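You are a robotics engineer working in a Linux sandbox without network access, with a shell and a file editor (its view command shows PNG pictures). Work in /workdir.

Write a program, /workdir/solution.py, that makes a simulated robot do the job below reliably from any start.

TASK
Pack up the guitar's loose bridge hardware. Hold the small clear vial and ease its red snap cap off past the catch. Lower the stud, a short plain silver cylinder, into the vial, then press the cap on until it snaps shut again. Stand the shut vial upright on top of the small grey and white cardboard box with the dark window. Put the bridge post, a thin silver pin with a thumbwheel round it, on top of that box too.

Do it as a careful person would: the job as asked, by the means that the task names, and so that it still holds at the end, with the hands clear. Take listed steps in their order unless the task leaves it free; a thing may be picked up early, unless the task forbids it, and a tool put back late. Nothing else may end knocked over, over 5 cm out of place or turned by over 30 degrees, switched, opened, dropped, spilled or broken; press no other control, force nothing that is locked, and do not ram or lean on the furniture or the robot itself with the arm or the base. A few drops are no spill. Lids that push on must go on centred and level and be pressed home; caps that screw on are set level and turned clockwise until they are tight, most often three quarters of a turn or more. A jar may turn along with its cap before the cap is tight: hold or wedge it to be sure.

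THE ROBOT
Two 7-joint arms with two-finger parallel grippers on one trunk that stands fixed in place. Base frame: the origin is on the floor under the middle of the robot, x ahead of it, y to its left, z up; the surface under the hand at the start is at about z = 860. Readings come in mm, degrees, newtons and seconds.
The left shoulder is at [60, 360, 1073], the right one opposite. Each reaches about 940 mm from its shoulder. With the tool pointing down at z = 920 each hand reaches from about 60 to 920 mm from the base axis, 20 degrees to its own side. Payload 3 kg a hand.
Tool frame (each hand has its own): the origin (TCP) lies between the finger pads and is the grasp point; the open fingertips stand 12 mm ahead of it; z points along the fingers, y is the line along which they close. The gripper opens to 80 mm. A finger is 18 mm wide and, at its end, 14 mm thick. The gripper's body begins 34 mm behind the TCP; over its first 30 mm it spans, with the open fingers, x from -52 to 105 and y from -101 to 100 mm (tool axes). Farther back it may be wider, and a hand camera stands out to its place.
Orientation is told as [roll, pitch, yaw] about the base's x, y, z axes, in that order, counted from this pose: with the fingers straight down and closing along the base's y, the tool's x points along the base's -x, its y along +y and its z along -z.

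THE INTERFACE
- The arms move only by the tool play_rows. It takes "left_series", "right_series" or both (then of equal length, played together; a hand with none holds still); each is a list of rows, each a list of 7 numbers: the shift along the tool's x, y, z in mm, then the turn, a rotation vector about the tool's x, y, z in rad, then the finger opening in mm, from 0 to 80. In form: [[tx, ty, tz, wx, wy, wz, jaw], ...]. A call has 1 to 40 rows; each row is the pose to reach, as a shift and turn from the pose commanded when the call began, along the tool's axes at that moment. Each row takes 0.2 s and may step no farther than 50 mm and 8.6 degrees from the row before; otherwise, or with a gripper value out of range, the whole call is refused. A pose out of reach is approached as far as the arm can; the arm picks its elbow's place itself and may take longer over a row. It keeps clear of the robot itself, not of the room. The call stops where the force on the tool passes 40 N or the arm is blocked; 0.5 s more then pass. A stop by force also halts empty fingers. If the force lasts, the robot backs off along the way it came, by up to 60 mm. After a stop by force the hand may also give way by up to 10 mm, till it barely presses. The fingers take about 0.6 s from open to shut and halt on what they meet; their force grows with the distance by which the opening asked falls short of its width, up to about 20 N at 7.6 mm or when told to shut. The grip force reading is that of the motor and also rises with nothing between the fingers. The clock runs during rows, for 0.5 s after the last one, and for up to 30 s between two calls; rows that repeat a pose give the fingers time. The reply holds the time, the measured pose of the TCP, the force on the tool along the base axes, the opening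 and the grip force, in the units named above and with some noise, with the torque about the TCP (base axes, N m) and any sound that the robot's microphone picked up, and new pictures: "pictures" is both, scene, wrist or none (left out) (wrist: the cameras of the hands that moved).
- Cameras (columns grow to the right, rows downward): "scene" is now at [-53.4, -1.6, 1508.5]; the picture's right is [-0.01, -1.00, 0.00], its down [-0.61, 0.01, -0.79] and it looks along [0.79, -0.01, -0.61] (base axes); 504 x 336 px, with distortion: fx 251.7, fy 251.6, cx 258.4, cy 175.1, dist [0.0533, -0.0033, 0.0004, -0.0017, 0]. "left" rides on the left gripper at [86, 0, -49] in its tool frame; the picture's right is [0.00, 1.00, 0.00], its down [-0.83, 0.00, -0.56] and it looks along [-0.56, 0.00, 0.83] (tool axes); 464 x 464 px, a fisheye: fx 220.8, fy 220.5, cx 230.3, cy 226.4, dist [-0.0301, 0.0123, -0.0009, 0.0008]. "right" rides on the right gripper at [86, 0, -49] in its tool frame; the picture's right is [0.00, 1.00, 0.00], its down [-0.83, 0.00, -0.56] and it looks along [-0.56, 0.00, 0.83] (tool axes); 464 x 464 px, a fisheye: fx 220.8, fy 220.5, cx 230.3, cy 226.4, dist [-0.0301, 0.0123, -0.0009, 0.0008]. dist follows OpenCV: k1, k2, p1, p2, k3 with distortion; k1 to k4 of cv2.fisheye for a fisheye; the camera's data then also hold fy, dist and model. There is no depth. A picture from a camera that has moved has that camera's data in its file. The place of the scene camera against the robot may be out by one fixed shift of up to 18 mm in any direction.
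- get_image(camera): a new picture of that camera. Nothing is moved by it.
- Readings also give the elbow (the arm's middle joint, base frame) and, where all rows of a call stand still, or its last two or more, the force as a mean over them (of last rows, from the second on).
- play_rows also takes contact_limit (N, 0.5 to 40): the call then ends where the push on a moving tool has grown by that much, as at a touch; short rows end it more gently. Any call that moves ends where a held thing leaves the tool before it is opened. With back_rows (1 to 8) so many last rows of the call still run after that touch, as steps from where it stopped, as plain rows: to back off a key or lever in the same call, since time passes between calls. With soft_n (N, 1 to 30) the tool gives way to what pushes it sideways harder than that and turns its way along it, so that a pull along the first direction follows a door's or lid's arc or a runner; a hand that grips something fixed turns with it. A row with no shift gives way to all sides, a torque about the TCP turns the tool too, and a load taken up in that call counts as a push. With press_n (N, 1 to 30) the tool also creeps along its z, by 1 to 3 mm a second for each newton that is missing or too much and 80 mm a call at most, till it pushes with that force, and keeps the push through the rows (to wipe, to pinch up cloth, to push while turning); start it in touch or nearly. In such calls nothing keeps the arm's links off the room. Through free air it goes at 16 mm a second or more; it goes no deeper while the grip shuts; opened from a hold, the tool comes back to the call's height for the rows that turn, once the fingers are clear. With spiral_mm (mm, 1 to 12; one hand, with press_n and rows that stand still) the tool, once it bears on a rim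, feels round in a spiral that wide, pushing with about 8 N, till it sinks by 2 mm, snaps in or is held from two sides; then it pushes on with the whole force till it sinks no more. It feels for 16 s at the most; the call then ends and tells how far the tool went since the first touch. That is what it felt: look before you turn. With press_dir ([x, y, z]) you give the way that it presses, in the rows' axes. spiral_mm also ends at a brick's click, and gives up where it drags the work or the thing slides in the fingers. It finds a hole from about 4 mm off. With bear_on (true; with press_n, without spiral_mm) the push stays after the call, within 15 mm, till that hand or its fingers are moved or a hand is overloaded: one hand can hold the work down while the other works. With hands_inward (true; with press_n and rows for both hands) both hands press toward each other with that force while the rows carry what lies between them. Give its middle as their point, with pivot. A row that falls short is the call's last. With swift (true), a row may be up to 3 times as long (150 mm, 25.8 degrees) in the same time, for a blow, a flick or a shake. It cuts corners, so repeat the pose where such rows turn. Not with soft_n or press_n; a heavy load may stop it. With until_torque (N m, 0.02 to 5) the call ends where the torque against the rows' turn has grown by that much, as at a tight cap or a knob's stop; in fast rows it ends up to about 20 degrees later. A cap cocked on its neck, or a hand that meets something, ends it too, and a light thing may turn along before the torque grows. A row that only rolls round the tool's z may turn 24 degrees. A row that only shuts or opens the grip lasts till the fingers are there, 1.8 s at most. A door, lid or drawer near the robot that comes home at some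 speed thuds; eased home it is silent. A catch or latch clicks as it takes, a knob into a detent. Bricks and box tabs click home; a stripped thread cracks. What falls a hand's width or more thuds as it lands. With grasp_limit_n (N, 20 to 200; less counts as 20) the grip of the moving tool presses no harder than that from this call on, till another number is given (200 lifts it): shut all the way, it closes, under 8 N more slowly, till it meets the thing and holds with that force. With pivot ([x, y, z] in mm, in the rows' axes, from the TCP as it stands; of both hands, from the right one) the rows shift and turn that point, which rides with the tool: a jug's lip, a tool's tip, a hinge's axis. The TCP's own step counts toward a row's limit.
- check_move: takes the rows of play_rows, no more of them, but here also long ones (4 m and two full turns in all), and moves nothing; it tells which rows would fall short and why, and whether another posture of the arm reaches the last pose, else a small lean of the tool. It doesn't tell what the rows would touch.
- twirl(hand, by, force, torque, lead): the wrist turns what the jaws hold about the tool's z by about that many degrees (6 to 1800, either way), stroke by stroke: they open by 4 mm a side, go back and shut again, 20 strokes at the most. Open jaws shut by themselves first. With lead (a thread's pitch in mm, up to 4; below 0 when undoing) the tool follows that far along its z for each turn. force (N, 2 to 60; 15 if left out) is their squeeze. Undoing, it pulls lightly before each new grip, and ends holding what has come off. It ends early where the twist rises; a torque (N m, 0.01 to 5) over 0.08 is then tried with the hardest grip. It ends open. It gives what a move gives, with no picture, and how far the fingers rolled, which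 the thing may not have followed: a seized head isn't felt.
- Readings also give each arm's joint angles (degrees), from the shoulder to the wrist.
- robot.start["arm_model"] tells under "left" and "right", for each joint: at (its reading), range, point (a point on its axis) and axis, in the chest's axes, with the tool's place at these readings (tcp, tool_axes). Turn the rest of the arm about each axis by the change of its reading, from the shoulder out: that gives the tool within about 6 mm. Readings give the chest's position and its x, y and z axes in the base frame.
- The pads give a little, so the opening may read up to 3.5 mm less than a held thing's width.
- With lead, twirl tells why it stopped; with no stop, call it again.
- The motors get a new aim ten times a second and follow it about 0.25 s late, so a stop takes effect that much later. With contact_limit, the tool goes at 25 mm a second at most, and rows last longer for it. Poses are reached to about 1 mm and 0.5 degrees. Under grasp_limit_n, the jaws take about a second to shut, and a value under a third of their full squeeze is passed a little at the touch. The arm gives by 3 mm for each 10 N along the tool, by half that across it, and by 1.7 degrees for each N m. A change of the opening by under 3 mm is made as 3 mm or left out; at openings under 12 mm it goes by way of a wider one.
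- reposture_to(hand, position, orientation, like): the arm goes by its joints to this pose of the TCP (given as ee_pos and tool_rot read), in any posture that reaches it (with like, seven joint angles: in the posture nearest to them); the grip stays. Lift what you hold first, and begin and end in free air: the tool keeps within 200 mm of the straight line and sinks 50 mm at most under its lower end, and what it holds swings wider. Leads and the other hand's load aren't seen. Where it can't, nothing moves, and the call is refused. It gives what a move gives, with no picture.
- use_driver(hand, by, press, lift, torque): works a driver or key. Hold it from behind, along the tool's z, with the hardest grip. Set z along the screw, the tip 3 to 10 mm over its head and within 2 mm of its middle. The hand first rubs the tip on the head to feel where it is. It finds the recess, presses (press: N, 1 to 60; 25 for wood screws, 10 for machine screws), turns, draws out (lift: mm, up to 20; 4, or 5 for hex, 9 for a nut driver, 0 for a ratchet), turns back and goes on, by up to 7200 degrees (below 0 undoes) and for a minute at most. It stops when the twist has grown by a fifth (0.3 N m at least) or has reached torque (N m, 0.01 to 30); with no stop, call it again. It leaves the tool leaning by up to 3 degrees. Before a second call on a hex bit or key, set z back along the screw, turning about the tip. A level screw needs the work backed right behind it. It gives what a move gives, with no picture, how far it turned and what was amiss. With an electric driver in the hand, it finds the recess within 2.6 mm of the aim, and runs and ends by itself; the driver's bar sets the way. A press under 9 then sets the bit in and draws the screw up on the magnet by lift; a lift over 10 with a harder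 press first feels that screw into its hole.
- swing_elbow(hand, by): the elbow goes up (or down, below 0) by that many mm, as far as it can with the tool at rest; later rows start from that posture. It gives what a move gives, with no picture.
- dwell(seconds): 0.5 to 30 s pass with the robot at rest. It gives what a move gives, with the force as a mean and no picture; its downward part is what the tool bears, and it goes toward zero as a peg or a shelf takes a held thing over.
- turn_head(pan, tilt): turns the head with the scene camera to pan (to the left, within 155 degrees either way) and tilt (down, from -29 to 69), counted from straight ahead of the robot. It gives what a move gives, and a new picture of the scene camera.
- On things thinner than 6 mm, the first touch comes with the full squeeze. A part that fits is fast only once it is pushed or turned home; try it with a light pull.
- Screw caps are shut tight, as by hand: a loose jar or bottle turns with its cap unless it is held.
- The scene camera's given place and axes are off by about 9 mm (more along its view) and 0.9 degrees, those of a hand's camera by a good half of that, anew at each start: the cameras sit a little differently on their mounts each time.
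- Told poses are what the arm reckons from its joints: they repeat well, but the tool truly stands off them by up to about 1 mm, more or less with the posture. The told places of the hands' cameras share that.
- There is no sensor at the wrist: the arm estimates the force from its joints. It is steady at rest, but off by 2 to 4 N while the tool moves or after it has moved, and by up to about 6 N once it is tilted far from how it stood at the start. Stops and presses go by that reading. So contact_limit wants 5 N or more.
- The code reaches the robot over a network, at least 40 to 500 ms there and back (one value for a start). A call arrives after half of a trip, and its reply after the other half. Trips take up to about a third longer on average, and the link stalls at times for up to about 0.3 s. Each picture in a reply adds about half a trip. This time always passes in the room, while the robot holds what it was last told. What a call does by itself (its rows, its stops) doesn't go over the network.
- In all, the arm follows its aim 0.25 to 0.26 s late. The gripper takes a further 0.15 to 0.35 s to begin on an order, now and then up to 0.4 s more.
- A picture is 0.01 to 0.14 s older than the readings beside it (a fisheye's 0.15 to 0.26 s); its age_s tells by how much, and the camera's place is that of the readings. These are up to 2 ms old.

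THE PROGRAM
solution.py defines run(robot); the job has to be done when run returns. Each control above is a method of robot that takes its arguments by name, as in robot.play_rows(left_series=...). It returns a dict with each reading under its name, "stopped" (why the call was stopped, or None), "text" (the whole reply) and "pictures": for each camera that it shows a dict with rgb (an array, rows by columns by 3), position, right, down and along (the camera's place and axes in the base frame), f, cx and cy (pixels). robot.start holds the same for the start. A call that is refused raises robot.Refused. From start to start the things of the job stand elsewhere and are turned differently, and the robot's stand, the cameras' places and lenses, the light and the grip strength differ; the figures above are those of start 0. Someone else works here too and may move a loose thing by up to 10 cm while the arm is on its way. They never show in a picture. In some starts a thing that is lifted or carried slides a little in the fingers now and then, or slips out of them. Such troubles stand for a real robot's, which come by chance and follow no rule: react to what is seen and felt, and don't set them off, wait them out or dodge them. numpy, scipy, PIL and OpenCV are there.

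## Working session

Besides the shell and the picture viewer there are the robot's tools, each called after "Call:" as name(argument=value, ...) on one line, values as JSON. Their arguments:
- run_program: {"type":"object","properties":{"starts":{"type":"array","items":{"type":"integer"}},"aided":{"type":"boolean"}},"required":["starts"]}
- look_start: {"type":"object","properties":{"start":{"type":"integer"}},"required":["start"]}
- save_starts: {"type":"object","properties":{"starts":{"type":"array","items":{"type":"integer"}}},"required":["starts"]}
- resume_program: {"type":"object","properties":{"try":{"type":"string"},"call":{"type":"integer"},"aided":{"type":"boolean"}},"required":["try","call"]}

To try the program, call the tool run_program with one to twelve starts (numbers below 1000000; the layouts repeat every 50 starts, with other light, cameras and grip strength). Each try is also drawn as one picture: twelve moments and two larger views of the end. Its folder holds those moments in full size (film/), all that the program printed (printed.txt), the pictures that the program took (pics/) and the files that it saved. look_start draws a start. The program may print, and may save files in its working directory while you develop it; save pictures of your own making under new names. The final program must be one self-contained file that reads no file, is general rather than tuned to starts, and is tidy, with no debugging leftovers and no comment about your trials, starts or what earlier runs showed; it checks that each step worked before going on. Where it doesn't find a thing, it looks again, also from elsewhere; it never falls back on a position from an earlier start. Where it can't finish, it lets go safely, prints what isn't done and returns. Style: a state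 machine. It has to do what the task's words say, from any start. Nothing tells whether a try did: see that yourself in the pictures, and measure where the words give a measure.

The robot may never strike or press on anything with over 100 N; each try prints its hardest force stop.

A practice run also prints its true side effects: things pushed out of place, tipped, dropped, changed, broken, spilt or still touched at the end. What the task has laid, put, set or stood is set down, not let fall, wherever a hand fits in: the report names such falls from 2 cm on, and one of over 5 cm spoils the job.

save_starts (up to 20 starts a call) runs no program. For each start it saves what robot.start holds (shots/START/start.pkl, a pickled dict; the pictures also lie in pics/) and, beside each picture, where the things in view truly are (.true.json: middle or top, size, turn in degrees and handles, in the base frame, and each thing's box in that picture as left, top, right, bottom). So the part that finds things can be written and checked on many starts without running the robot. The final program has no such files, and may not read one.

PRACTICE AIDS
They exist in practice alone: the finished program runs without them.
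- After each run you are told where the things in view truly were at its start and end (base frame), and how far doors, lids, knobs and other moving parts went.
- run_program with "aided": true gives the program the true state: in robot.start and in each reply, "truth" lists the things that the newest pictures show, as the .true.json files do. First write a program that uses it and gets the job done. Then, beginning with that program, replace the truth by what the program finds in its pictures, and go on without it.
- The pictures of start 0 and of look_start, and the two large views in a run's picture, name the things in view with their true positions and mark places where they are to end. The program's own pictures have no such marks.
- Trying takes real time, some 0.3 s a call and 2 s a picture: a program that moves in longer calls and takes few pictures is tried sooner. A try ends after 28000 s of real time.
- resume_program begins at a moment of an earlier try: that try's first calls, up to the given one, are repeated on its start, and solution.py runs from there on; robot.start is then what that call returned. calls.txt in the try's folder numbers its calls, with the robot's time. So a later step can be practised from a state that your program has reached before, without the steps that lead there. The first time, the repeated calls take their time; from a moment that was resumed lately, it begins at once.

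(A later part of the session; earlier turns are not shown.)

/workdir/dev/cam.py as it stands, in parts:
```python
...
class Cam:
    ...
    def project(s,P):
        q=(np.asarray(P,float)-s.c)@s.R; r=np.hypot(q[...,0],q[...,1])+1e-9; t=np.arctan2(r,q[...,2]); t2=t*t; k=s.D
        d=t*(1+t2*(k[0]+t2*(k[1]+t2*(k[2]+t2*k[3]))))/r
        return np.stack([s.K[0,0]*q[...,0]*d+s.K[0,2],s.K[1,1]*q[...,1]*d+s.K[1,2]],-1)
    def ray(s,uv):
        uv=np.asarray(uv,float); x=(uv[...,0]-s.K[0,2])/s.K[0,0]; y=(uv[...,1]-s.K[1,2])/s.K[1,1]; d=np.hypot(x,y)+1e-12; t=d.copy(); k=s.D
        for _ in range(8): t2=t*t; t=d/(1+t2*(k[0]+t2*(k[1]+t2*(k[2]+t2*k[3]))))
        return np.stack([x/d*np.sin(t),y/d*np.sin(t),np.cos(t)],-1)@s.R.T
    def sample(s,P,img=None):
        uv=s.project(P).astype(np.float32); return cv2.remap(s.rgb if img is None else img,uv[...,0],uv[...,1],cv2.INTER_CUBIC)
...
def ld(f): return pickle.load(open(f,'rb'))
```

Call:
run_program(starts=[1,2,3,4,5,6], aided=true)

```text
start 1: the program ran to its end; ended at 171 s after 122 calls; force stops 0; side effects: none; picture: runs/008_start1/film.png
truly, at the start (base frame, mm): fret wire vial middle [550.0, 150.0, 878.0], turned -90.0 degrees; tailpiece stud middle [847.0, -160.0, 868.0], turned -90.0 degrees; bridge box middle [798.0, -212.0, 876.0], turned -68.0 degrees; bridge post middle [432.0, 259.0, 867.0], turned 150.0 degrees; red vial cap middle [550.0, 150.0, 902.0], turned -90.0 degrees; unfinished guitar body middle [598.0, -290.0, 899.0], turned -95.0 degrees; green pencil middle [659.0, -417.0, 925.0], turned 121.0 degrees; body routing template middle [521.0, -188.0, 868.0], turned -90.0 degrees; drill chuck key middle [782.0, -300.0, 869.0], turned -180.0 degrees; caliper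 slider middle [734.0, 61.0, 867.0], slid to -0.0 (shut 0.0, open 110.0); small yellow screwdriver middle [793.0, -316.0, 866.0], turned 43.0 degrees; box flap middle [773.0, -153.0, 877.0], turned to -0.0 degrees (shut 0.0, open 150.0); amber screwdriver middle [814.0, -320.0, 868.0], turned 53.0 degrees; maple headstock veneer middle [745.0, 430.0, 861.0], turned -93.0 degrees; cavity cover template middle [695.0, 0.0, 862.0], turned -90.0 degrees; vernier caliper middle [712.0, 8.0, 866.0], turned -106.0 degrees
truly, at the end (base frame, mm): fret wire vial middle [813.0, -247.0, 911.0], turned -158.0 degrees; tailpiece stud middle [847.0, -160.0, 868.0], turned -90.0 degrees; bridge box middle [798.0, -212.0, 876.0], turned -68.0 degrees; bridge post middle [782.0, -175.0, 900.0], turned 113.0 degrees; red vial cap middle [813.0, -247.0, 935.0], turned -158.0 degrees; box flap middle [774.0, -153.0, 877.0], turned to -0.0 degrees (shut 0.0, open 150.0); test box toggle switch middle [753.0, -80.0, 908.0], turned to 32.0 degrees (shut 32.0, open -32.0); pickup test box middle [789.0, -53.0, 880.0], turned -122.0 degrees; drill chuck key middle [782.0, -300.0, 869.0], turned -180.0 degrees; test box level knob middle [802.0, -28.0, 903.0], turned to 0.0 degrees (shut 0.0, open 270.0); small yellow screwdriver middle [793.0, -316.0, 866.0], turned 43.0 degrees; amber screwdriver middle [814.0, -320.0, 868.0], turned 53.0 degrees; long steel ruler middle [972.0, -264.0, 886.0], turned -107.0 degrees; black centre punch middle [807.0, -373.0, 865.0], turned -123.0 degrees; cavity cover template middle [695.0, 0.0, 862.0], turned -90.0 degrees; vernier caliper middle [712.0, 8.0, 866.0], turned -106.0 degrees
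truly, parts that move: caliper slider slides from 0 (shut) to 110 (open) mm: -0 at the start, -0 to -0 on the way, -0 at the end; box flap turns from 0 (shut) to 150 (open) degrees: -0 at the start, -0 to -0 on the way, -0 at the end; middle bench drawer slides from 0 (shut) to 340 (open) mm: 0 at the start, 0 to 0 on the way, 0 at the end; test box level knob turns from 0 (shut) to 270 (open) degrees: 0 at the start, 0 to 0 on the way, 0 at the end; test box toggle switch turns from 32 (shut) to -32 (open) degrees: 32 at the start, 32 to 32 on the way, 32 at the end; ceiling spotlight switch turns from -28 (shut) to 28 (open) degrees: 28 at the start, 28 to 28 on the way, 28 at the end; bench lamp switch turns from -28 (shut) to 28 (open) degrees: 28 at the start, 28 to 28 on the way, 28 at the end
yaw -90.0 tilt 0] gap 0.0
       right 68.7 [ 839.7 -158.3  927.4] right hand out of reach, approached as far as the arm can: row 2 (row 2: the arm is stretched; short
69 stud_up  [stud in hand [-5.6 -4.6 59.4] yaw -90.0 tilt 0] gap 0.0
77 stud_over  vial ([500.0, 80.0, 1015.0], -90.0, 0)  [stud in hand [ 238.9 -347.7  202.5] yaw -90.0 tilt 0] gap 0.0
77 vice2  [vial in hand [-4.4 -0.2  0.2] yaw -90.0 tilt 0] gap 22.9
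       right 80.1 [ 499.7   79.1 1043.7] stopped in row 11 (right hand): the force on the tool changed by as much as was asked; the commanded
84 stud_in  vial ([500.0, 80.0, 1014.0], -90.0, 0) gap 40.0
88 over_cap  vial ([500.0, 250.0, 1014.0], -90.0, 0) gap 45.0
91 grip_cap2  [cap in hand [ 0.5 -0.   7.9] yaw -90.0 tilt 0] gap 22.6
96 cap_over  [cap in hand [-0.2  0.2  8. ] yaw -90.0 tilt 0]  vial ([500.0, 80.0, 1014.0], -90.0, 0) gap 22.6
96 vice3  [vial in hand [-4.  -0.3 -0.3] yaw -90.0 tilt 0] gap 22.9
       right 100.0 [ 500.   80. 1036.] heard: snap
104 shut  [cap in hand [0.  0.3 8.1] yaw -90.0 tilt 0]  vial ([500.0, 80.0, 1013.0], -90.0, 0) gap 22.6
114 over_box  [cap in hand [0.4 0.2 7.6] yaw -158.0 tilt 0]  vial ([812.0, -247.0, 988.0], -158.0, 0) gap 22.6
       right 117.7 [ 813.2 -246.4  942.4] stopped in row 9 (right hand): the force on the tool changed by as much as was asked; the commanded 
120 vial_set  cap ([813.0, -247.0, 935.0], -158.0, 0)  vial ([813.0, -247.0, 911.0], -158.0, 0) gap 39.5
124 high_post gap 79.8
126 over_post  post ([484.0, 174.0, 867.0], 123.0, 5) gap 30.4
128 over_post gap 30.4
131 grip_post  [post in hand [ 6.4 -0.2  5.9] yaw 123.0 tilt 5] gap 14.3
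132 post_up  [post in hand [6.1 0.  5.2] yaw 123.0 tilt 5] gap 14.3
135 post_carried  [post in hand [ 6.3 -0.6  5.5] yaw -180.0 tilt 5] gap 14.3
       left 138.8 [520.7 100.5 872.6] stopped in row 10 (left hand): the force on the tool changed by as much as was asked; the commanded 
142 post_set  post ([514.0, 100.0, 867.0], -180.0, 5) gap 25.2
148 over_post gap 29.6
154 post_up2  [post in hand [5.7 0.1 5.6] yaw -179.0 tilt 6] gap 14.3
158 post_over  [post in hand [6.  0.4 4.9] yaw 113.0 tilt 6] gap 14.3
       right 162.8 [ 784.5 -180.4  904.7] stopped in row 14 (right hand): the force on the tool changed by as much as was asked; the commanded
163 post_down  vial ([813.0, -247.0, 910.0], -158.0, 0)  [post in hand [ 5.9 -0.3  4.7] yaw 113.0 tilt 6] gap 14.3
170 done  vial ([813.0, -247.0, 911.0], -158.0, 0)  post ([782.0, -175.0, 900.0], 113.0, 5) gap 22.1

start 2: the program ran to its end; ended at 169 s after 124 calls; force stops 0; side effects: none; picture: runs/008_start2/film.png
truly, at the start (base frame, mm): fret wire vial middle [500.0, 100.0, 878.0], turned -90.0 degrees; tailpiece stud middle [797.0, -210.0, 868.0], turned -90.0 degrees; bridge box middle [748.0, -262.0, 876.0], turned -68.0 degrees; bridge post middle [457.0, 403.0, 867.0], turned -20.0 degrees; body routing template middle [470.0, -238.0, 868.0], turned -90.0 degrees; unfinished guitar body middle [548.0, -340.0, 899.0], turned -95.0 degrees; red vial cap middle [500.0, 100.0, 902.0], turned -90.0 degrees; box flap middle [723.0, -203.0, 877.0], turned to -0.0 degrees (shut 0.0, open 150.0); cavity cover template middle [645.0, -50.0, 862.0], turned -90.0 degrees; test box level knob middle [752.0, -78.0, 903.0], turned to 0.0 degrees (shut 0.0, open 270.0); vernier caliper middle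 [662.0, -42.0, 866.0], turned -106.0 degrees; pickup test box middle [739.0, -103.0, 880.0], turned -122.0 degrees; green pencil middle [609.0, -467.0, 925.0], turned 121.0 degrees; caliper slider middle [684.0, 11.0, 867.0], slid to -0.0 (shut 0.0, open 110.0); drill chuck key middle [732.0, -351.0, 869.0], turned -180.0 degrees; small yellow screwdriver middle [743.0, -367.0, 866.0], turned 43.0 degrees
truly, at the end (base frame, mm): fret wire vial middle [763.0, -297.0, 911.0], turned -158.0 degrees; tailpiece stud middle [763.0, -297.0, 904.0], turned -95.0 degrees; bridge box middle [748.0, -262.0, 876.0], turned -68.0 degrees; bridge post middle [738.0, -234.0, 900.0], turned -68.0 degrees; red vial cap middle [763.0, -297.0, 935.0], turned -158.0 degrees; box flap middle [723.0, -203.0, 877.0], turned to -0.0 degrees (shut 0.0, open 150.0); test box toggle switch middle [703.0, -130.0, 908.0], turned to 32.0 degrees (shut 32.0, open -32.0); pickup test box middle [739.0, -103.0, 880.0], turned -122.0 degrees; drill chuck key middle [732.0, -351.0, 869.0], turned -180.0 degrees; test box level knob middle [752.0, -78.0, 903.0], turned to 0.0 degrees (shut 0.0, open 270.0); small yellow screwdriver middle [743.0, -367.0, 866.0], turned 43.0 degrees; amber screwdriver middle [764.0, -371.0, 868.0], turned 53.0 degrees; long steel ruler middle [922.0, -314.0, 886.0], turned -107.0 degrees; black centre punch middle [756.0, -424.0, 865.0], turned -123.0 degrees; vernier caliper middle [662.0, -42.0, 866.0], turned -106.0 degrees; cavity cover template middle [645.0, -50.0, 862.0], turned -90.0 degrees
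truly, parts that move: box flap turns from 0 (shut) to 150 (open) degrees: -0 at the start, -0 to -0 on the way, -0 at the end; test box level knob turns from 0 (shut) to 270 (open) degrees: 0 at the start, 0 to 0 on the way, 0 at the end; caliper slider slides from 0 (shut) to 110 (open) mm: -0 at the start, -0 to -0 on the way, -0 at the end; middle bench drawer slides from 0 (shut) to 340 (open) mm: 0 at the start, 0 to 0 on the way, 0 at the end; test box toggle switch turns from 32 (shut) to -32 (open) degrees: 32 at the start, 32 to 32 on the way, 32 at the end; ceiling spotlight switch turns from -28 (shut) to 28 (open) degrees: 28 at the start, 28 to 28 on the way, 28 at the end; bench lamp switch turns from -28 (shut) to 28 (open) degrees: 28 at the start, 28 to 28 on the way, 28 at the end
, 79.0, 1014.0], -90.0, 0)  [stud in hand [ 1.6 -0.4 11.9] yaw -27.0 tilt 0] gap 13.0
76 vice2  [vial in hand [-4.1  0.2  0.8] yaw -90.0 tilt 0] gap 22.7
       right 78.8 [ 499.9   79.8 1042.6] stopped in row 11 (right hand): the force on the tool changed by as much as was asked; the commanded
82 stud_in  vial ([500.0, 80.0, 1013.0], -90.0, 0)  stud ([500.0, 79.0, 1006.0], -27.0, 0) gap 40.0
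86 over_cap  vial ([500.0, 250.0, 1014.0], -90.0, 0)  stud ([500.0, 249.0, 1007.0], -27.0, 0) gap 45.1
89 grip_cap2  [cap in hand [ 0.5 -0.6  7.7] yaw -90.0 tilt 0] gap 22.4
94 cap_over  [cap in hand [-0.3 -0.3  7.7] yaw -90.0 tilt 0]  vial ([500.0, 80.0, 1013.0], -90.0, 0)  stud ([500.0, 79.0, 1006.0], -27.0, 0) gap 22.4
94 vice3  [vial in hand [-4.3  0.2  0.1] yaw -90.0 tilt 0] gap 22.7
       right 98.4 [ 500.   80. 1036.] heard: snap
102 shut  [cap in hand [ 0.6 -0.3  7. ] yaw -90.0 tilt 0]  stud ([500.0, 80.0, 1006.0], -27.0, 0) gap 22.4
112 over_box  [cap in hand [-0.2 -0.7  7.4] yaw -158.0 tilt 0]  vial ([763.0, -298.0, 989.0], -158.0, 0)  stud ([762.0, -298.0, 982.0], -95.0, 0) gap 22.4
       right 115.3 [ 762.8 -296.7  942.5] stopped in row 8 (right hand): the force on the tool changed by as much as was asked; the commanded 
118 vial_set  cap ([763.0, -297.0, 935.0], -158.0, 0)  vial ([763.0, -297.0, 911.0], -158.0, 0)  stud ([763.0, -297.0, 904.0], -95.0, 0) gap 40.5
122 high_post gap 79.7
123 over_post gap 30.5
126 grip_post  [post in hand [-8.6  0.6  6.3] yaw -20.0 tilt 5] gap 14.0
128 post_up  [post in hand [-8.8  0.5  5.9] yaw -20.0 tilt 5] gap 14.0
132 post_carried  [post in hand [-8.2  0.6  5.6] yaw 0.0 tilt 5] gap 14.0
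       left 134.9 [519.6 100.4 873. ] stopped in row 8 (left hand): the force on the tool changed by as much as was asked; the commanded p
138 post_set  post ([528.0, 101.0, 867.0], 0.0, 5) gap 25.1
145 over_post  post ([495.0, 49.0, 867.0], 14.0, 5) gap 30.5
146 over_post  post ([491.0, 43.0, 867.0], 15.0, 5) gap 30.5
147 over_post gap 30.5
152 post_up2  [post in hand [-6.2  0.   6.4] yaw 15.0 tilt 5] gap 14.0
156 post_over  [post in hand [-6.   0.1  5.9] yaw -67.0 tilt 5] gap 14.0
       right 161.2 [ 735.5 -229.1  907.4] stopped in row 12 (right hand): the force on the tool changed by as much as was asked; the commanded
161 post_down  vial ([763.0, -297.0, 910.0], -158.0, 0)  [post in hand [-5.5  0.5  7.4] yaw -68.0 tilt 6] gap 14.0
169 done  vial ([763.0, -297.0, 911.0], -158.0, 0)  post ([738.0, -234.0, 900.0], -68.0, 5) gap 22.1

start 3: the program ran to its end; ended at 167 s after 120 calls; force stops 0; side effects: none; picture: runs/008_start3/film.png
truly, at the start (base frame, mm): fret wire vial middle [500.0, 100.0, 878.0], turned -90.0 degrees; tailpiece stud middle [797.0, -210.0, 868.0], turned -90.0 degrees; bridge box middle [748.0, -262.0, 876.0], turned -68.0 degrees; bridge post middle [409.0, 160.0, 867.0], turned 121.0 degrees; red vial cap middle [500.0, 100.0, 902.0], turned -90.0 degrees; unfinished guitar body middle [548.0, -340.0, 899.0], turned -95.0 degrees; body routing template middle [471.0, -238.0, 868.0], turned -90.0 degrees; green pencil middle [609.0, -467.0, 925.0], turned 121.0 degrees; maple headstock veneer middle [695.0, 380.0, 861.0], turned -93.0 degrees; caliper slider middle [684.0, 11.0, 867.0], slid to -0.0 (shut 0.0, open 110.0); black humbucker pickup middle [820.0, 220.0, 869.0], turned -69.0 degrees; box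 flap middle [723.0, -203.0, 877.0], turned to -0.0 degrees (shut 0.0, open 150.0); drill chuck key middle [732.0, -350.0, 869.0], turned -180.0 degrees; vernier caliper middle [662.0, -42.0, 866.0], turned -106.0 degrees; small yellow screwdriver middle [743.0, -366.0, 866.0], turned 43.0 degrees; glue brush middle [800.0, 421.0, 867.0], turned -77.0 degrees
truly, at the end (base frame, mm): fret wire vial middle [762.0, -296.0, 911.0], turned -158.0 degrees; tailpiece stud middle [762.0, -296.0, 904.0], turned -90.0 degrees; bridge box middle [748.0, -262.0, 876.0], turned -68.0 degrees; bridge post middle [733.0, -225.0, 900.0], turned 112.0 degrees; red vial cap middle [762.0, -296.0, 935.0], turned -158.0 degrees; box flap middle [724.0, -203.0, 877.0], turned to 0.0 degrees (shut 0.0, open 150.0); test box toggle switch middle [703.0, -130.0, 908.0], turned to 32.0 degrees (shut 32.0, open -32.0); pickup test box middle [739.0, -103.0, 880.0], turned -122.0 degrees; drill chuck key middle [732.0, -350.0, 869.0], turned -180.0 degrees; test box level knob middle [752.0, -78.0, 903.0], turned to 0.0 degrees (shut 0.0, open 270.0); small yellow screwdriver middle [743.0, -366.0, 866.0], turned 43.0 degrees; amber screwdriver middle [764.0, -370.0, 868.0], turned 53.0 degrees; long steel ruler middle [922.0, -314.0, 886.0], turned -107.0 degrees; black centre punch middle [757.0, -423.0, 865.0], turned -123.0 degrees; cavity cover template middle [645.0, -50.0, 862.0], turned -90.0 degrees; vernier caliper middle [662.0, -42.0, 866.0], turned -106.0 degrees
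truly, parts that move: caliper slider slides from 0 (shut) to 110 (open) mm: -0 at the start, -0 to -0 on the way, -0 at the end; box flap turns from 0 (shut) to 150 (open) degrees: -0 at the start, -0 to -0 on the way, 0 at the end; middle bench drawer slides from 0 (shut) to 340 (open) mm: 0 at the start, 0 to 0 on the way, 0 at the end; test box level knob turns from 0 (shut) to 270 (open) degrees: 0 at the start, 0 to 0 on the way, 0 at the end; test box toggle switch turns from 32 (shut) to -32 (open) degrees: 32 at the start, 32 to 32 on the way, 32 at the end
d_up  [stud in hand [ 0.7  1.1 12.7] yaw -90.0 tilt 0] gap 13.0
76 stud_over  vial ([500.0, 80.0, 1014.0], -90.0, 0)  [stud in hand [-0.2  1.1 12.7] yaw -22.0 tilt 0] gap 13.0
76 vice2  [vial in hand [-4.7  0.1  0.1] yaw -90.0 tilt 0] gap 22.9
       right 78.9 [ 500.9   79.8 1043. ] stopped in row 12 (right hand): the force on the tool changed by as much as was asked; the commanded
83 stud_in  vial ([500.0, 80.0, 1012.0], -90.0, 0)  stud ([500.0, 80.0, 1006.0], -22.0, 0) gap 40.0
86 over_cap  vial ([500.0, 250.0, 1013.0], -90.0, 0)  stud ([500.0, 250.0, 1006.0], -22.0, 0) gap 45.0
89 grip_cap2  [cap in hand [-0.   1.2  7.1] yaw -90.0 tilt 0] gap 22.7
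94 cap_over  [cap in hand [-0.3  0.2  7.1] yaw -90.0 tilt 0]  vial ([500.0, 80.0, 1012.0], -90.0, 0)  stud ([499.0, 80.0, 1005.0], -22.0, 0) gap 22.7
94 vice3  [vial in hand [-4.5  0.9  0.6] yaw -90.0 tilt 0]  stud ([500.0, 80.0, 1005.0], -22.0, 0) gap 22.9
       right 98.4 [ 500.   80. 1036.] heard: snap
103 shut  [cap in hand [0.3 0.3 7. ] yaw -90.0 tilt 0]  vial ([500.0, 80.0, 1014.0], -90.0, 0)  stud ([499.0, 80.0, 1007.0], -22.0, 0) gap 22.7
112 over_box  [cap in hand [0.2 0.3 7. ] yaw -158.0 tilt 0]  vial ([762.0, -297.0, 988.0], -157.0, 0)  stud ([762.0, -296.0, 981.0], -90.0, 0) gap 22.7
       right 115.4 [ 762.8 -296.7  941.9] stopped in row 8 (right hand): the force on the tool changed by as much as was asked; the commanded 
118 vial_set  cap ([762.0, -296.0, 935.0], -158.0, 0)  vial ([762.0, -296.0, 911.0], -158.0, 0)  stud ([762.0, -296.0, 904.0], -90.0, 0) gap 39.6
122 high_post gap 79.7
125 over_post gap 29.5
128 grip_post  [post in hand [ 5.2 -0.2  5.9] yaw 122.0 tilt 6] gap 14.2
129 post_up  [post in hand [ 5.1 -0.2  5.5] yaw 122.0 tilt 6] gap 14.2
132 post_carried  [post in hand [5.1 0.6 5.3] yaw -179.0 tilt 6] gap 14.2
       left 135.5 [519.2 101.4 872.7] stopped in row 9 (left hand): the force on the tool changed by as much as was asked; the commanded p
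138 post_set  post ([514.0, 101.0, 867.0], -179.0, 5) gap 25.2
145 over_post gap 29.5
150 post_up2  [post in hand [5.4 0.8 5.5] yaw -179.0 tilt 5] gap 14.2
154 post_over  [post in hand [ 5.2 -0.3  6.3] yaw 112.0 tilt 5] gap 14.2
       right 159.2 [ 734.6 -229.5  905.8] stopped in row 12 (right hand): the force on the tool changed by as much as was asked; the commanded
159 post_down  vial ([762.0, -296.0, 910.0], -158.0, 0)  [post in hand [4.8 0.2 5.8] yaw 112.0 tilt 5] gap 14.2
167 done  vial ([762.0, -296.0, 911.0], -158.0, 0) gap 22.3

start 4: the program ran to its end; ended at 168 s after 124 calls; force stops 0; side effects: fret vial was dropped, not set down; picture: runs/008_start4/film.png
truly, at the start (base frame, mm): fret wire vial middle [500.0, 100.0, 878.0], turned -90.0 degrees; tailpiece stud middle [797.0, -210.0, 868.0], turned -90.0 degrees; bridge box middle [748.0, -262.0, 876.0], turned -68.0 degrees; bridge post middle [537.0, 123.0, 867.0], turned 122.0 degrees; red vial cap middle [500.0, 100.0, 902.0], turned -90.0 degrees; body routing template middle [470.0, -238.0, 868.0], turned -90.0 degrees; unfinished guitar body middle [548.0, -340.0, 899.0], turned -95.0 degrees; box flap middle [723.0, -203.0, 877.0], turned to -0.0 degrees (shut 0.0, open 150.0); cavity cover template middle [645.0, -50.0, 862.0], turned -90.0 degrees; green pencil middle [609.0, -467.0, 925.0], turned 121.0 degrees; vernier caliper middle [662.0, -42.0, 866.0], turned -106.0 degrees; test box level knob middle [752.0, -78.0, 903.0], turned to 0.0 degrees (shut 0.0, open 270.0); pickup test box middle [739.0, -103.0, 880.0], turned -122.0 degrees; drill chuck key middle [732.0, -351.0, 869.0], turned -180.0 degrees; caliper slider middle [684.0, 11.0, 867.0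], slid to -0.0 (shut 0.0, open 110.0); maple headstock veneer middle [695.0, 380.0, 861.0], turned -93.0 degrees
truly, at the end (base frame, mm): fret wire vial middle [497.0, 79.0, 878.0], turned -92.0 degrees; tailpiece stud middle [495.0, 80.0, 871.0], turned -36.0 degrees; bridge box middle [748.0, -262.0, 876.0], turned -68.0 degrees; bridge post middle [732.0, -225.0, 900.0], turned 112.0 degrees; red vial cap middle [763.0, -297.0, 899.0], turned -158.0 degrees; box flap middle [723.0, -203.0, 877.0], turned to 0.0 degrees (shut 0.0, open 150.0); test box toggle switch middle [703.0, -130.0, 908.0], turned to 32.0 degrees (shut 32.0, open -32.0); pickup test box middle [739.0, -103.0, 880.0], turned -122.0 degrees; drill chuck key middle [732.0, -351.0, 869.0], turned -180.0 degrees; test box level knob middle [752.0, -78.0, 903.0], turned to 0.0 degrees (shut 0.0, open 270.0); small yellow screwdriver middle [743.0, -367.0, 866.0], turned 43.0 degrees; amber screwdriver middle [764.0, -371.0, 868.0], turned 53.0 degrees; long steel ruler middle [922.0, -314.0, 886.0], turned -107.0 degrees; black centre punch middle [756.0, -424.0, 865.0], turned -123.0 degrees; vernier caliper middle [662.0, -42.0, 866.0], turned -106.0 degrees; cavity cover template middle [645.0, -50.0, 862.0], turned -90.0 degrees
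truly, parts that move: box flap turns from 0 (shut) to 150 (open) degrees: -0 at the start, -0 to -0 on the way, 0 at the end; test box level knob turns from 0 (shut) to 270 (open) degrees: 0 at the start, 0 to 0 on the way, 0 at the end; caliper slider slides from 0 (shut) to 110 (open) mm: -0 at the start, -0 to -0 on the way, -0 at the end; middle bench drawer slides from 0 (shut) to 340 (open) mm: 0 at the start, 0 to 0 on the way, 0 at the end; test box toggle switch turns from 32 (shut) to -32 (open) degrees: 32 at the start, 32 to 32 on the way, 32 at the end
 ([500.0, 80.0, 866.0], -90.0, 0) gap 79.9
60 over_stud gap 30.0
65 grip_stud  [stud in hand [ 0.9 -0.3 12.1] yaw -93.0 tilt 0] gap 13.0
67 stud_up  vial ([499.0, 230.0, 1013.0], -90.0, 0)  [stud in hand [ 1.4  0.2 12.2] yaw -93.0 tilt 0] gap 13.0
75 stud_over  vial ([499.0, 80.0, 1013.0], -90.0, 0)  [stud in hand [ 1.   0.2 15.5] yaw -29.0 tilt 0] gap 12.7
75 vice2  [vial in hand [-3.4 -0.4  0.6] yaw -90.0 tilt 0] gap 22.7
       right 77.8 [ 500.6   80.2 1042.8] stopped in row 11 (right hand): the force on the tool changed by as much as was asked; the commanded
82 stud_in  stud ([497.0, 82.0, 1006.0], -35.0, 0) gap 39.7
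85 over_cap  vial ([499.0, 250.0, 1010.0], -90.0, 1)  stud ([497.0, 252.0, 1003.0], -34.0, 1) gap 44.6
88 grip_cap2  [cap in hand [-0.4  0.1  7.5] yaw -90.0 tilt 0]  vial ([499.0, 251.0, 1010.0], -90.0, 1) gap 22.4
94 cap_over  [cap in hand [-0.2  0.1  7.6] yaw -90.0 tilt 0]  vial ([499.0, 80.0, 1010.0], -90.0, 1)  stud ([497.0, 81.0, 1003.0], -34.0, 1) gap 22.4
94 vice3  [vial in hand [-1.2 -0.3  0.1] yaw -90.0 tilt 1] gap 22.7
       left 100.1 [ 500.   80. 1010.] heard: thud
102 shut  [cap in hand [ 0.  -0.1  7.3] yaw -90.0 tilt 0]  vial ([499.0, 80.0, 878.0], -90.0, 0)  stud ([498.0, 81.0, 871.0], -34.0, 0) gap 22.4
111 over_box  [cap in hand [-0.9  0.1  8. ] yaw -158.0 tilt 0] gap 22.4
118 vial_set  cap ([763.0, -297.0, 899.0], -158.0, 0) gap 40.5
122 high_post gap 79.7
124 over_post gap 30.0
128 grip_post  [post in hand [ 5.2 -0.8  6. ] yaw 122.0 tilt 6] gap 14.0
129 post_up  [post in hand [ 4.7 -0.5  6.3] yaw 122.0 tilt 6] gap 14.0
132 post_carried  vial ([497.0, 79.0, 878.0], -92.0, 0)  stud ([496.0, 80.0, 871.0], -36.0, 0)  [post in hand [ 5.9 -0.4  6.1] yaw 179.0 tilt 7] gap 14.0
       left 135.2 [519.2 100.4 872.9] stopped in row 9 (left hand): the force on the tool changed by as much as was asked; the commanded p
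138 post_set  stud ([495.0, 80.0, 871.0], -36.0, 0)  post ([513.0, 100.0, 867.0], 179.0, 5) gap 25.1
145 over_post  post ([556.0, 69.0, 867.0], 172.0, 6) gap 30.5
146 over_post  post ([567.0, 61.0, 867.0], 172.0, 5) gap 30.5
147 over_post gap 30.5
152 post_up2  [post in hand [ 5.8 -0.5  7.3] yaw 172.0 tilt 5] gap 14.0
156 post_over  [post in hand [6.1 0.3 8.2] yaw 112.0 tilt 6] gap 14.0
       right 160.2 [ 734.9 -229.9  908.4] stopped in row 11 (right hand): the force on the tool changed by as much as was asked; the commanded
160 post_down  [post in hand [ 5.6 -0.8  8.4] yaw 112.0 tilt 5] gap 14.0
168 done gap 21.9

start 5: the program ran to its end; ended at 229 s after 120 calls; force stops 0; side effects: none; picture: runs/008_start5/film.png
truly, at the start (base frame, mm): fret wire vial middle [500.0, 50.0, 878.0], turned -90.0 degrees; tailpiece stud middle [797.0, -260.0, 868.0], turned -90.0 degrees; bridge box middle [748.0, -312.0, 876.0], turned -68.0 degrees; bridge post middle [373.0, 117.0, 867.0], turned -47.0 degrees; red vial cap middle [500.0, 50.0, 902.0], turned -90.0 degrees; body routing template middle [471.0, -288.0, 868.0], turned -90.0 degrees; unfinished guitar body middle [548.0, -390.0, 899.0], turned -95.0 degrees; maple headstock veneer middle [695.0, 330.0, 861.0], turned -93.0 degrees; black humbucker pickup middle [820.0, 170.0, 869.0], turned -69.0 degrees; caliper slider middle [684.0, -39.0, 867.0], slid to -0.0 (shut 0.0, open 110.0); green pencil middle [609.0, -517.0, 925.0], turned 121.0 degrees; glue brush middle [800.0, 371.0, 867.0], turned -77.0 degrees; vernier caliper middle [662.0, -92.0, 866.0], turned -106.0 degrees; cavity cover template middle [645.0, -100.0, 862.0], turned -90.0 degrees; box flap middle [723.0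, -253.0, 877.0], turned to -0.0 degrees (shut 0.0, open 150.0); cream humbucker pickup middle [895.0, 170.0, 869.0], turned -103.0 degrees
truly, at the end (base frame, mm): fret wire vial middle [762.0, -347.0, 911.0], turned -158.0 degrees; tailpiece stud middle [763.0, -346.0, 904.0], turned -101.0 degrees; bridge box middle [748.0, -312.0, 876.0], turned -68.0 degrees; bridge post middle [737.0, -288.0, 900.0], turned -68.0 degrees; red vial cap middle [762.0, -347.0, 935.0], turned -158.0 degrees; box flap middle [724.0, -253.0, 877.0], turned to 0.0 degrees (shut 0.0, open 150.0); test box toggle switch middle [703.0, -180.0, 908.0], turned to 32.0 degrees (shut 32.0, open -32.0); pickup test box middle [739.0, -153.0, 880.0], turned -122.0 degrees; drill chuck key middle [732.0, -400.0, 869.0], turned -180.0 degrees; test box level knob middle [752.0, -128.0, 903.0], turned to 0.0 degrees (shut 0.0, open 270.0); small yellow screwdriver middle [743.0, -416.0, 866.0], turned 43.0 degrees; amber screwdriver middle [764.0, -420.0, 868.0], turned 53.0 degrees; long steel ruler middle [922.0, -364.0, 886.0], turned -107.0 degrees; black centre punch middle [757.0, -473.0, 865.0], turned -123.0 degrees; cavity cover template middle [645.0, -100.0, 862.0], turned -90.0 degrees; vernier caliper middle [662.0, -92.0, 866.0], turned -106.0 degrees
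truly, parts that move: caliper slider slides from 0 (shut) to 110 (open) mm: -0 at the start, -0 to -0 on the way, -0 at the end; box flap turns from 0 (shut) to 150 (open) degrees: -0 at the start, -0 to -0 on the way, 0 at the end; middle bench drawer slides from 0 (shut) to 340 (open) mm: 0 at the start, 0 to 0 on the way, 0 at the end; test box toggle switch turns from 32 (shut) to -32 (open) degrees: 32 at the start, 32 to 32 on the way, 32 at the end; test box level knob turns from 0 (shut) to 270 (open) degrees: 0 at the start, 0 to 0 on the way, 0 at the end; ceiling spotlight switch turns from -28 (shut) to 28 (open) degrees: 28 at the start, 28 to 28 on the way, 28 at the end; bench lamp switch turns from -28 (shut) to 28 (open) degrees: 28 at the start, 28 to 28 on the way, 28 at the end
 80.0, 1014.0], -90.0, 0)  [stud in hand [ 1.4 -0.2 13.7] yaw -30.0 tilt 0] gap 13.0
104 vice2  [vial in hand [-4.  -0.4  0.2] yaw -90.0 tilt 0]  stud ([500.0, 78.0, 1057.0], -30.0, 0) gap 22.8
       right 108.9 [ 500.7   79.5 1042.8] stopped in row 11 (right hand): the force on the tool changed by as much as was asked; the commanded
114 stud_in  vial ([500.0, 80.0, 1012.0], -90.0, 0)  stud ([500.0, 81.0, 1006.0], -32.0, 0) gap 40.0
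120 over_cap  vial ([500.0, 250.0, 1013.0], -90.0, 0)  stud ([499.0, 251.0, 1006.0], -32.0, 0) gap 45.0
125 grip_cap2  [cap in hand [0.3 0.4 7.7] yaw -90.0 tilt 0] gap 22.5
132 cap_over  [cap in hand [-0.2 -0.   8.1] yaw -90.0 tilt 0]  vial ([500.0, 80.0, 1012.0], -90.0, 0)  stud ([500.0, 81.0, 1005.0], -32.0, 0) gap 22.5
132 vice3  [vial in hand [-3.5  0.4  0.7] yaw -90.0 tilt 0]  stud ([499.0, 81.0, 1005.0], -32.0, 0) gap 22.8
       right 137.7 [ 500.   80. 1036.] heard: snap
143 shut  [cap in hand [ 1.  -0.2  8. ] yaw -90.0 tilt 0]  vial ([500.0, 79.0, 1013.0], -90.0, 0)  stud ([499.0, 80.0, 1006.0], -32.0, 0) gap 22.5
154 over_box  [cap in hand [0.6 0.  6.8] yaw -158.0 tilt 0]  vial ([762.0, -347.0, 987.0], -158.0, 0)  stud ([763.0, -346.0, 981.0], -100.0, 0) gap 22.5
       right 158.9 [ 762.8 -346.4  942.1] stopped in row 7 (right hand): the force on the tool changed by as much as was asked; the commanded 
162 vial_set  cap ([762.0, -347.0, 935.0], -158.0, 0)  vial ([762.0, -347.0, 911.0], -158.0, 0)  stud ([763.0, -346.0, 904.0], -101.0, 0) gap 39.5
168 high_post gap 79.8
171 over_post gap 30.0
176 grip_post  [post in hand [-6.4  0.1  6.4] yaw -47.0 tilt 5] gap 14.2
178 post_up  [post in hand [-6.5  0.1  5.7] yaw -47.0 tilt 5] gap 14.2
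182 post_carried  [post in hand [-6.3 -0.1  5.7] yaw 0.0 tilt 5] gap 14.2
       left 186.8 [519.7  99.9 873. ] stopped in row 10 (left hand): the force on the tool changed by as much as was asked; the commanded 
191 post_set  post ([526.0, 100.0, 867.0], 0.0, 5) gap 25.2
199 over_post gap 29.5
206 post_up2  [post in hand [-7.7  0.3  6.5] yaw 0.0 tilt 6] gap 14.2
212 post_over  [post in hand [-7.4  0.1  6.2] yaw -68.0 tilt 6] gap 14.2
       right 218.2 [ 734.4 -280.6  906.5] stopped in row 13 (right hand): the force on the tool changed by as much as was asked; the commanded
218 post_down  vial ([762.0, -347.0, 910.0], -158.0, 0)  [post in hand [-7.8 -0.4  6.5] yaw -68.0 tilt 6] gap 14.2
228 done  vial ([762.0, -347.0, 911.0], -158.0, 0)  post ([737.0, -288.0, 900.0], -68.0, 5) gap 22.2

start 6: the program ran to its end; ended at 180 s after 120 calls; force stops 1, the hardest at 40 N; side effects: none; picture: runs/008_start6/film.png
truly, at the start (base frame, mm): fret wire vial middle [500.0, 100.0, 878.0], turned -90.0 degrees; tailpiece stud middle [797.0, -210.0, 868.0], turned -90.0 degrees; bridge box middle [748.0, -262.0, 876.0], turned -68.0 degrees; bridge post middle [433.0, 407.0, 867.0], turned 81.0 degrees; body routing template middle [470.0, -238.0, 868.0], turned -90.0 degrees; unfinished guitar body middle [548.0, -340.0, 899.0], turned -95.0 degrees; red vial cap middle [500.0, 100.0, 902.0], turned -90.0 degrees; box flap middle [723.0, -203.0, 877.0], turned to -0.0 degrees (shut 0.0, open 150.0); cavity cover template middle [645.0, -50.0, 862.0], turned -90.0 degrees; test box level knob middle [752.0, -78.0, 903.0], turned to 0.0 degrees (shut 0.0, open 270.0); pickup test box middle [739.0, -103.0, 880.0], turned -122.0 degrees;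 vernier caliper middle [662.0, -42.0, 866.0], turned -106.0 degrees; black humbucker pickup middle [820.0, 220.0, 869.0], turned -69.0 degrees; green pencil middle [609.0, -467.0, 925.0], turned 121.0 degrees; caliper slider middle [684.0, 11.0, 867.0], slid to -0.0 (shut 0.0, open 110.0); maple headstock veneer middle [695.0, 380.0, 861.0], turned -93.0 degrees
truly, at the end (base frame, mm): fret wire vial middle [762.0, -298.0, 911.0], turned -158.0 degrees; tailpiece stud middle [764.0, -297.0, 904.0], turned -73.0 degrees; bridge box middle [748.0, -262.0, 876.0], turned -68.0 degrees; bridge post middle [732.0, -224.0, 900.0], turned 112.0 degrees; red vial cap middle [762.0, -298.0, 935.0], turned -158.0 degrees; box flap middle [723.0, -203.0, 877.0], turned to 0.0 degrees (shut 0.0, open 150.0); test box toggle switch middle [703.0, -130.0, 908.0], turned to 32.0 degrees (shut 32.0, open -32.0); pickup test box middle [739.0, -103.0, 880.0], turned -122.0 degrees; drill chuck key middle [732.0, -351.0, 869.0], turned -180.0 degrees; test box level knob middle [752.0, -78.0, 903.0], turned to 0.0 degrees (shut 0.0, open 270.0); small yellow screwdriver middle [743.0, -367.0, 866.0], turned 43.0 degrees; amber screwdriver middle [764.0, -371.0, 868.0], turned 53.0 degrees; long steel ruler middle [922.0, -314.0, 886.0], turned -107.0 degrees; vernier caliper middle [662.0, -42.0, 866.0], turned -106.0 degrees; cavity cover template middle [645.0, -50.0, 862.0], turned -90.0 degrees; unfinished guitar body middle [548.0, -340.0, 899.0], turned -95.0 degrees
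truly, parts that move: box flap turns from 0 (shut) to 150 (open) degrees: -0 at the start, -0 to -0 on the way, 0 at the end; test box level knob turns from 0 (shut) to 270 (open) degrees: 0 at the start, 0 to 0 on the way, 0 at the end; caliper slider slides from 0 (shut) to 110 (open) mm: -0 at the start, -0 to -0 on the way, -0 at the end; middle bench drawer slides from 0 (shut) to 340 (open) mm: 0 at the start, 0 to 0 on the way, 0 at the end; test box toggle switch turns from 32 (shut) to -32 (open) degrees: 32 at the start, 32 to 32 on the way, 32 at the end
; the commanded 
126 vial_set  cap ([762.0, -298.0, 935.0], -158.0, 0)  vial ([762.0, -298.0, 911.0], -158.0, 0)  stud ([764.0, -297.0, 904.0], -73.0, 0) gap 40.5
129 high_post gap 79.7
134 over_post gap 30.1
       left 135.3 [430.9 401.3 872.4] stops so far: 1, the hardest at 40 N | stopped in row 4 (left hand): the force on the tool passed it
       left 137.1 [430.9 401.3 872.4] stops so far: 1, the hardest at 40 N
137 grip_post  [post in hand [ 6.7 -0.   6.5] yaw 83.0 tilt 5] gap 14.2
       left 138.8 [430.9 401.3 897.4] stops so far: 1, the hardest at 40 N
139 post_up  [post in hand [ 6.7 -0.5  6.5] yaw 83.0 tilt 5] gap 14.2
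       left 143.1 [520. 100. 895.] stops so far: 1, the hardest at 40 N
143 post_carried  [post in hand [7.2 0.2 7. ] yaw -179.0 tilt 5] gap 14.2
       left 144.4 [520. 100. 880.] stops so far: 1, the hardest at 40 N
       left 146.7 [520.7 100.2 873.4] stops so far: 1, the hardest at 40 N | stopped in row 8 (left hand): the force on the tool changed b
       left 148.4 [520.7 100.2 873.4] stops so far: 1, the hardest at 40 N
       left 149.7 [520. 100. 930.] stops so far: 1, the hardest at 40 N
150 post_set  post ([514.0, 100.0, 867.0], -179.0, 5) gap 25.3
       left 152.1 [ 500.  350. 1050.] stops so far: 1, the hardest at 40 N
       right 155.0 [ 520.  100. 1050.] stops so far: 1, the hardest at 40 N
       right 156.6 [520.  100.1 930. ] stops so far: 1, the hardest at 40 N
157 over_post gap 30.6
       right 158.3 [520.  100.1 873.5] stops so far: 1, the hardest at 40 N
       right 160.0 [520.  100.1 873.5] stops so far: 1, the hardest at 40 N
       right 162.2 [520.  100.1 993.5] stops so far: 1, the hardest at 40 N
162 post_up2  [post in hand [6.5 0.5 5.9] yaw -179.0 tilt 5] gap 14.1
       right 166.5 [ 734.9 -229.5 1000. ] stops so far: 1, the hardest at 40 N
166 post_over  [post in hand [6.7 0.3 6. ] yaw 112.0 tilt 6] gap 14.1
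       right 168.6 [ 734.9 -229.5  915. ] stops so far: 1, the hardest at 40 N
       right 171.9 [ 734.6 -229.5  905.5] stops so far: 1, the hardest at 40 N | stopped in row 13 (right hand): the force on the tool changed
172 post_down  vial ([762.0, -298.0, 910.0], -158.0, 0)  [post in hand [ 6.1 -0.4  5.5] yaw 112.0 tilt 6] gap 14.1
       right 173.8 [ 734.6 -229.5  905.5] stops so far: 1, the hardest at 40 N
       right 175.9 [ 734.6 -229.5  995.5] stops so far: 1, the hardest at 40 N
180 done  vial ([762.0, -298.0, 911.0], -158.0, 0)  post ([732.0, -224.0, 900.0], 112.0, 5) gap 22.1
```

```bash
cd /workdir; echo; grep -n "right\|stud" runs/008_start1/printed.txt | cut -c1-210 | sed -n 2,12p; echo; grep "in hand" runs/008_start4/printed.txt | sed 's/  [a-z]* (\[[^)]*)//g' | cut -c1-150 | head -14; grep -i "over_\|high_" runs/008_start*/printed.txt | grep "over_stud\|over_cap\|high_stud" | cut -c1-200 | grep "stud (\[[78]\|cap (\[" ; python3 - <<'E'
import sys; sys.path.insert(0,'dev')
from cam import *
import glob
p=ld(glob.glob('runs/008_start6/*over_post.pkl')[0]); print(p['p'],p['R'].round(3))
E
```

```text
14:       right 47.0 [ 500.   80. 1060.] heard: pop
18:       right 53.8 [549.4  89.3 873.1] stopped in row 6 (right hand): the force on the tool changed by as much as was asked; the commanded 
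19:       right 60.0 [ 819.1 -137.  1019.1] right hand out of reach, approached as far as the arm can: row 10 (row 10: the arm is stretched; sho
20:60 high_stud  cap ([550.0, 90.0, 866.0], -90.0, 0) gap 79.6
21:       right 61.6 [ 829.7 -148.1  983.9] right hand out of reach, approached as far as the arm can: row 2 (row 2: the arm is stretched; short
22:62 over_stud gap 30.4
23:       right 66.0 [ 841.5 -158.2  897.7] right hand out of reach, approached as far as the arm can: row 6 (row 6: the arm is stretched; short
24:68 grip_stud  [stud in hand [-4.2 -4.  29.7] yaw -90.0 tilt 0] gap 0.0
25:       right 68.7 [ 839.7 -158.3  927.4] right hand out of reach, approached as far as the arm can: row 2 (row 2: the arm is stretched; short
26:69 stud_up  [stud in hand [-5.6 -4.6 59.4] yaw -90.0 tilt 0] gap 0.0
27:77 stud_over  vial ([500.0, 80.0, 1015.0], -90.0, 0)  [stud in hand [ 238.9 -347.7  202.5] yaw -90.0 tilt 0] gap 0.0

35 grip_cap  [cap in hand [0.2 0.1 6.9] yaw -90.0 tilt 0] gap 22.4
38 vial_up  [cap in hand [ 0.5 -0.2  7.5] yaw -90.0 tilt 0] gap 22.4
43 vice  [vial in hand [-4.   0.2  0.2] yaw -90.0 tilt 0] gap 22.7
47 open  [cap in hand [ 0.6 -0.1  7.4] yaw -90.0 tilt 0] gap 22.4
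48 vice_back  [vial in hand [-4.4 -0.5  0.3] yaw -90.0 tilt 0] gap 22.7
51 cap_low  [cap in hand [0.5 0.3 6.8] yaw -90.0 tilt 0] gap 22.4
65 grip_stud  [stud in hand [ 0.9 -0.3 12.1] yaw -93.0 tilt 0] gap 13.0
67 stud_up  [stud in hand [ 1.4  0.2 12.2] yaw -93.0 tilt 0] gap 13.0
75 stud_over  [stud in hand [ 1.   0.2 15.5] yaw -29.0 tilt 0] gap 12.7
75 vice2  [vial in hand [-3.4 -0.4  0.6] yaw -90.0 tilt 0] gap 22.7
88 grip_cap2  [cap in hand [-0.4  0.1  7.5] yaw -90.0 tilt 0] gap 22.4
94 cap_over  [cap in hand [-0.2  0.1  7.6] yaw -90.0 tilt 0] gap 22.4
94 vice3  [vial in hand [-1.2 -0.3  0.1] yaw -90.0 tilt 1] gap 22.7
102 shut  [cap in hand [ 0.  -0.1  7.3] yaw -90.0 tilt 0] gap 22.4
runs/008_start1/printed.txt:60 high_stud  cap ([550.0, 90.0, 866.0], -90.0, 0) gap 79.6
runs/008_start2/printed.txt:60 high_stud  cap ([500.0, 80.0, 866.0], -90.0, 0) gap 79.9
runs/008_start3/printed.txt:60 high_stud  cap ([499.0, 80.0, 866.0], -90.0, 0) gap 79.6
runs/008_start4/printed.txt:59 high_stud  cap ([500.0, 80.0, 866.0], -90.0, 0) gap 79.9
runs/008_start5/printed.txt:81 high_stud  cap ([500.0, 30.0, 866.0], -90.0, 0)  vial ([500.0, 230.0, 1013.0], -90.0, 0) gap 79.5
runs/008_start6/printed.txt:63 high_stud  cap ([500.0, 80.0, 866.0], -90.0, 0) gap 80.0
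[518.8 100.2 929.4] [[-1.    -0.017 -0.002]
 [-0.017  1.    -0.   ]
 [ 0.002  0.    -1.   ]]
```

```bash
cd /workdir; cat > dev/cal.py <<'E'
import sys,glob,time; sys.path.insert(0,'/workdir/dev')
from cam import *
from scipy.optimize import least_squares
from scipy.spatial.transform import Rotation as Rot
def feats(c):
    g=cv2.cvtColor(c.rgb,cv2.COLOR_RGB2GRAY)
    xs=np.arange(c.c[0]-420,c.c[0]+420,1.0); ys=np.arange(c.c[1]-420,c.c[1]+420,1.0)
    X,Y=np.meshgrid(xs,ys); P=np.stack([X,Y,np.full_like(X,865)],-1)
    uv=c.project(P); ok=(np.hypot(uv[...,0]-231,uv[...,1]-231)<215)&(uv[...,1]<285)
    im=c.sample(P,g); 
    kp,de=cv2.SIFT_create(1500,contrastThreshold=0.012).detectAndCompute(im,ok.astype(np.uint8))
    xy=np.array([k.pt for k in kp])+[xs[0],ys[0]]
    d=np.column_stack([xy,np.full(len(xy),865.)])-c.c; d/=np.linalg.norm(d,axis=1)[:,None]
    return xy,de,d@c.R
def calibrate(cs,verbose=False):
    F=[feats(c) for c in cs]; I=[];J=[];A=[];B=[]
    for i in range(len(cs)):
        for j in range(i):
            m=cv2.BFMatcher().knnMatch(F[i][1],F[j][1],k=2)
            for a,b in m:
                if a.distance<.8*b.distance and np.linalg.norm(F[i][0][a.queryIdx]-F[j][0][a.trainIdx])<50:
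                    I.append(i);J.append(j);A.append(F[i][2][a.queryIdx]);B.append(F[j][2][a.trainIdx])
    I,J,A,B=map(np.array,(I,J,A,B)); C=np.array([c.c for c in cs]); R=np.array([c.R for c in cs])
    def geo(x):
        Rc=R@Rot.from_rotvec(x[3:6]/200).as_matrix(); Cc=C+R@x[:3]
        a=np.einsum('nij,nj->ni',Rc[I],A); b=np.einsum('nij,nj->ni',Rc[J],B); n=np.cross(a,b); s=np.linalg.norm(n,axis=1); base=Cc[J]-Cc[I]
        gap=(base*n).sum(1)/s; t=(np.cross(base,b)*n).sum(1)/s**2; t2=(np.cross(base,a)*n).sum(1)/s**2
        return gap/np.hypot(t,t2)*220,Cc[I]+a*t[:,None]
    x=np.zeros(6)
    for sc in (3,1,.4):
        x=least_squares(lambda x:np.r_[geo(x)[0],x[:3]/5*.3,x[3:]/2*.3],x,loss='cauchy',f_scale=sc).x
    e,P=geo(x); inl=abs(e)<.6; z=P[inl,2]; zs=np.arange(840,880,.25); z0=zs[np.exp(-((z[:,None]-zs)/1.0)**2/2).sum(0).argmax()]
    if verbose: print(len(e),inl.sum(),'mad %.2f'%np.median(abs(e)),x.round(2),'table',z0,end=' ')
    return x,z0
def fix(c,x): c.c=c.c+c.R@x[:3]; c.R=c.R@Rot.from_rotvec(x[3:6]/200).as_matrix(); return c
def capcheck(c,centre):
    # fit the cap's xyz from its silhouette
    im=c.rgb.astype(np.float32); r=(im[...,0]-im[...,1])/(im.sum(2)+30); uv=c.project(centre)
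    m=(r>.27).astype(np.uint8); n,l=cv2.connectedComponents(m); k=l[int(uv[1]),int(uv[0])]
    yy,xx=np.nonzero(l==k); d=c.ray(np.column_stack([xx,yy])).mean(0); p=c.c+d*(centre[2]-c.c[2])/d[2]
    return (p-centre)[:2].round(1)
if __name__=='__main__':
  for d in sorted(glob.glob('/workdir/runs/008_*')):
    for h in 'LR':
        t=time.time(); x,z=calibrate([Cam(ld(f)) for f in sorted(glob.glob(d+f'/*cal{h}*.pkl'))],True)
        s=''
        for f in sorted(glob.glob(d+('/0[0-9]_over_cap.pkl' if h=='R' else '/*calL2.pkl'))+glob.glob(d+'/*at_cap.pkl')*(h=='R')):
            p=ld(f); cen=np.array([t for t in p['truth'] if t['name']=='red vial cap'][0]['centre'])
            s+=f' {capcheck(Cam(p),cen)}->{capcheck(fix(Cam(p),x),cen)}'
        print(h,s)
E
python3 dev/cal.py
```

```text
316 252 mad 0.24 [ 1.76  0.06 -3.04  0.42  2.57 -2.09] table 861.25 L  [ 34.5 -41.2]->[ 39.3 -42.6]
368 278 mad 0.25 [-0.1   1.17  6.94 -0.54 -0.45  3.46] table 859.0 R  [ 0.4 -1.4]->[ 0.9 -0.2] [ -0.6 -47.1]->[ 0.9 -0.8]
480 435 mad 0.13 [ 1.14 -5.1   1.76 -0.71  0.36 -2.66] table 859.0 L  [-3.2 -1.9]->[1.1 2.3]
398 298 mad 0.25 [ 6.46  0.48 -3.28 -0.96  1.56 -1.58] table 861.5 R  [ 7.3 -3. ]->[-0.  -1.1] [ 7.2 -5.7]->[ 0.1 -1.9]
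436 382 mad 0.11 [-1.33 -5.08 -5.5   0.35 -0.1  -1.26] table 859.25 L  [ 0.8 -6.4]->[0.4 1. ]
420 323 mad 0.27 [-2.04  2.    0.61  0.93  1.46  2.34] table 860.75 R  [ 1.7 -2.3]->[ 2.8 -0.6] [ 0.8 -2.6]->[ 2.6 -0.5]
380 351 mad 0.12 [ 1.64 -0.34  1.95 -2.04  0.65 -0.3 ] table 860.25 L  [-2.   4.3]->[-0.4  0.5]
431 308 mad 0.33 [-6.67  7.26  8.53  2.55  0.26  2.43] table 860.5 R  [-4.9 -3.7]->[1.8 2.8] [-5.7 -0.5]->[1.7 3.8]
556 510 mad 0.13 [ 1.43 -0.78  4.2   0.79  0.26  0.95] table 859.0 L  [-2.9 -0.3]->[1.3 4. ]
303 211 mad 0.25 [ 4.61 -2.04 -2.46 -1.2  -1.34  1.89] table 860.0 R  [2.3 0.6]->[-1.2 -0.8] [ 2.1 -0.7]->[-1.5 -1.3]
481 420 mad 0.16 [ 0.6   2.12  6.49 -2.17 -0.97 -0.68] table 859.75 L  [ 3.2 14. ]->[2.5 7.7]
275 181 mad 0.31 [-1.18  4.67 -5.12  1.28 -0.2   1.15] table 866.5 R  [-0.2 -6.3]->[ 1.2 -1.4] [ -0.4 -11.5]->[ 0.9 -2.4]
```

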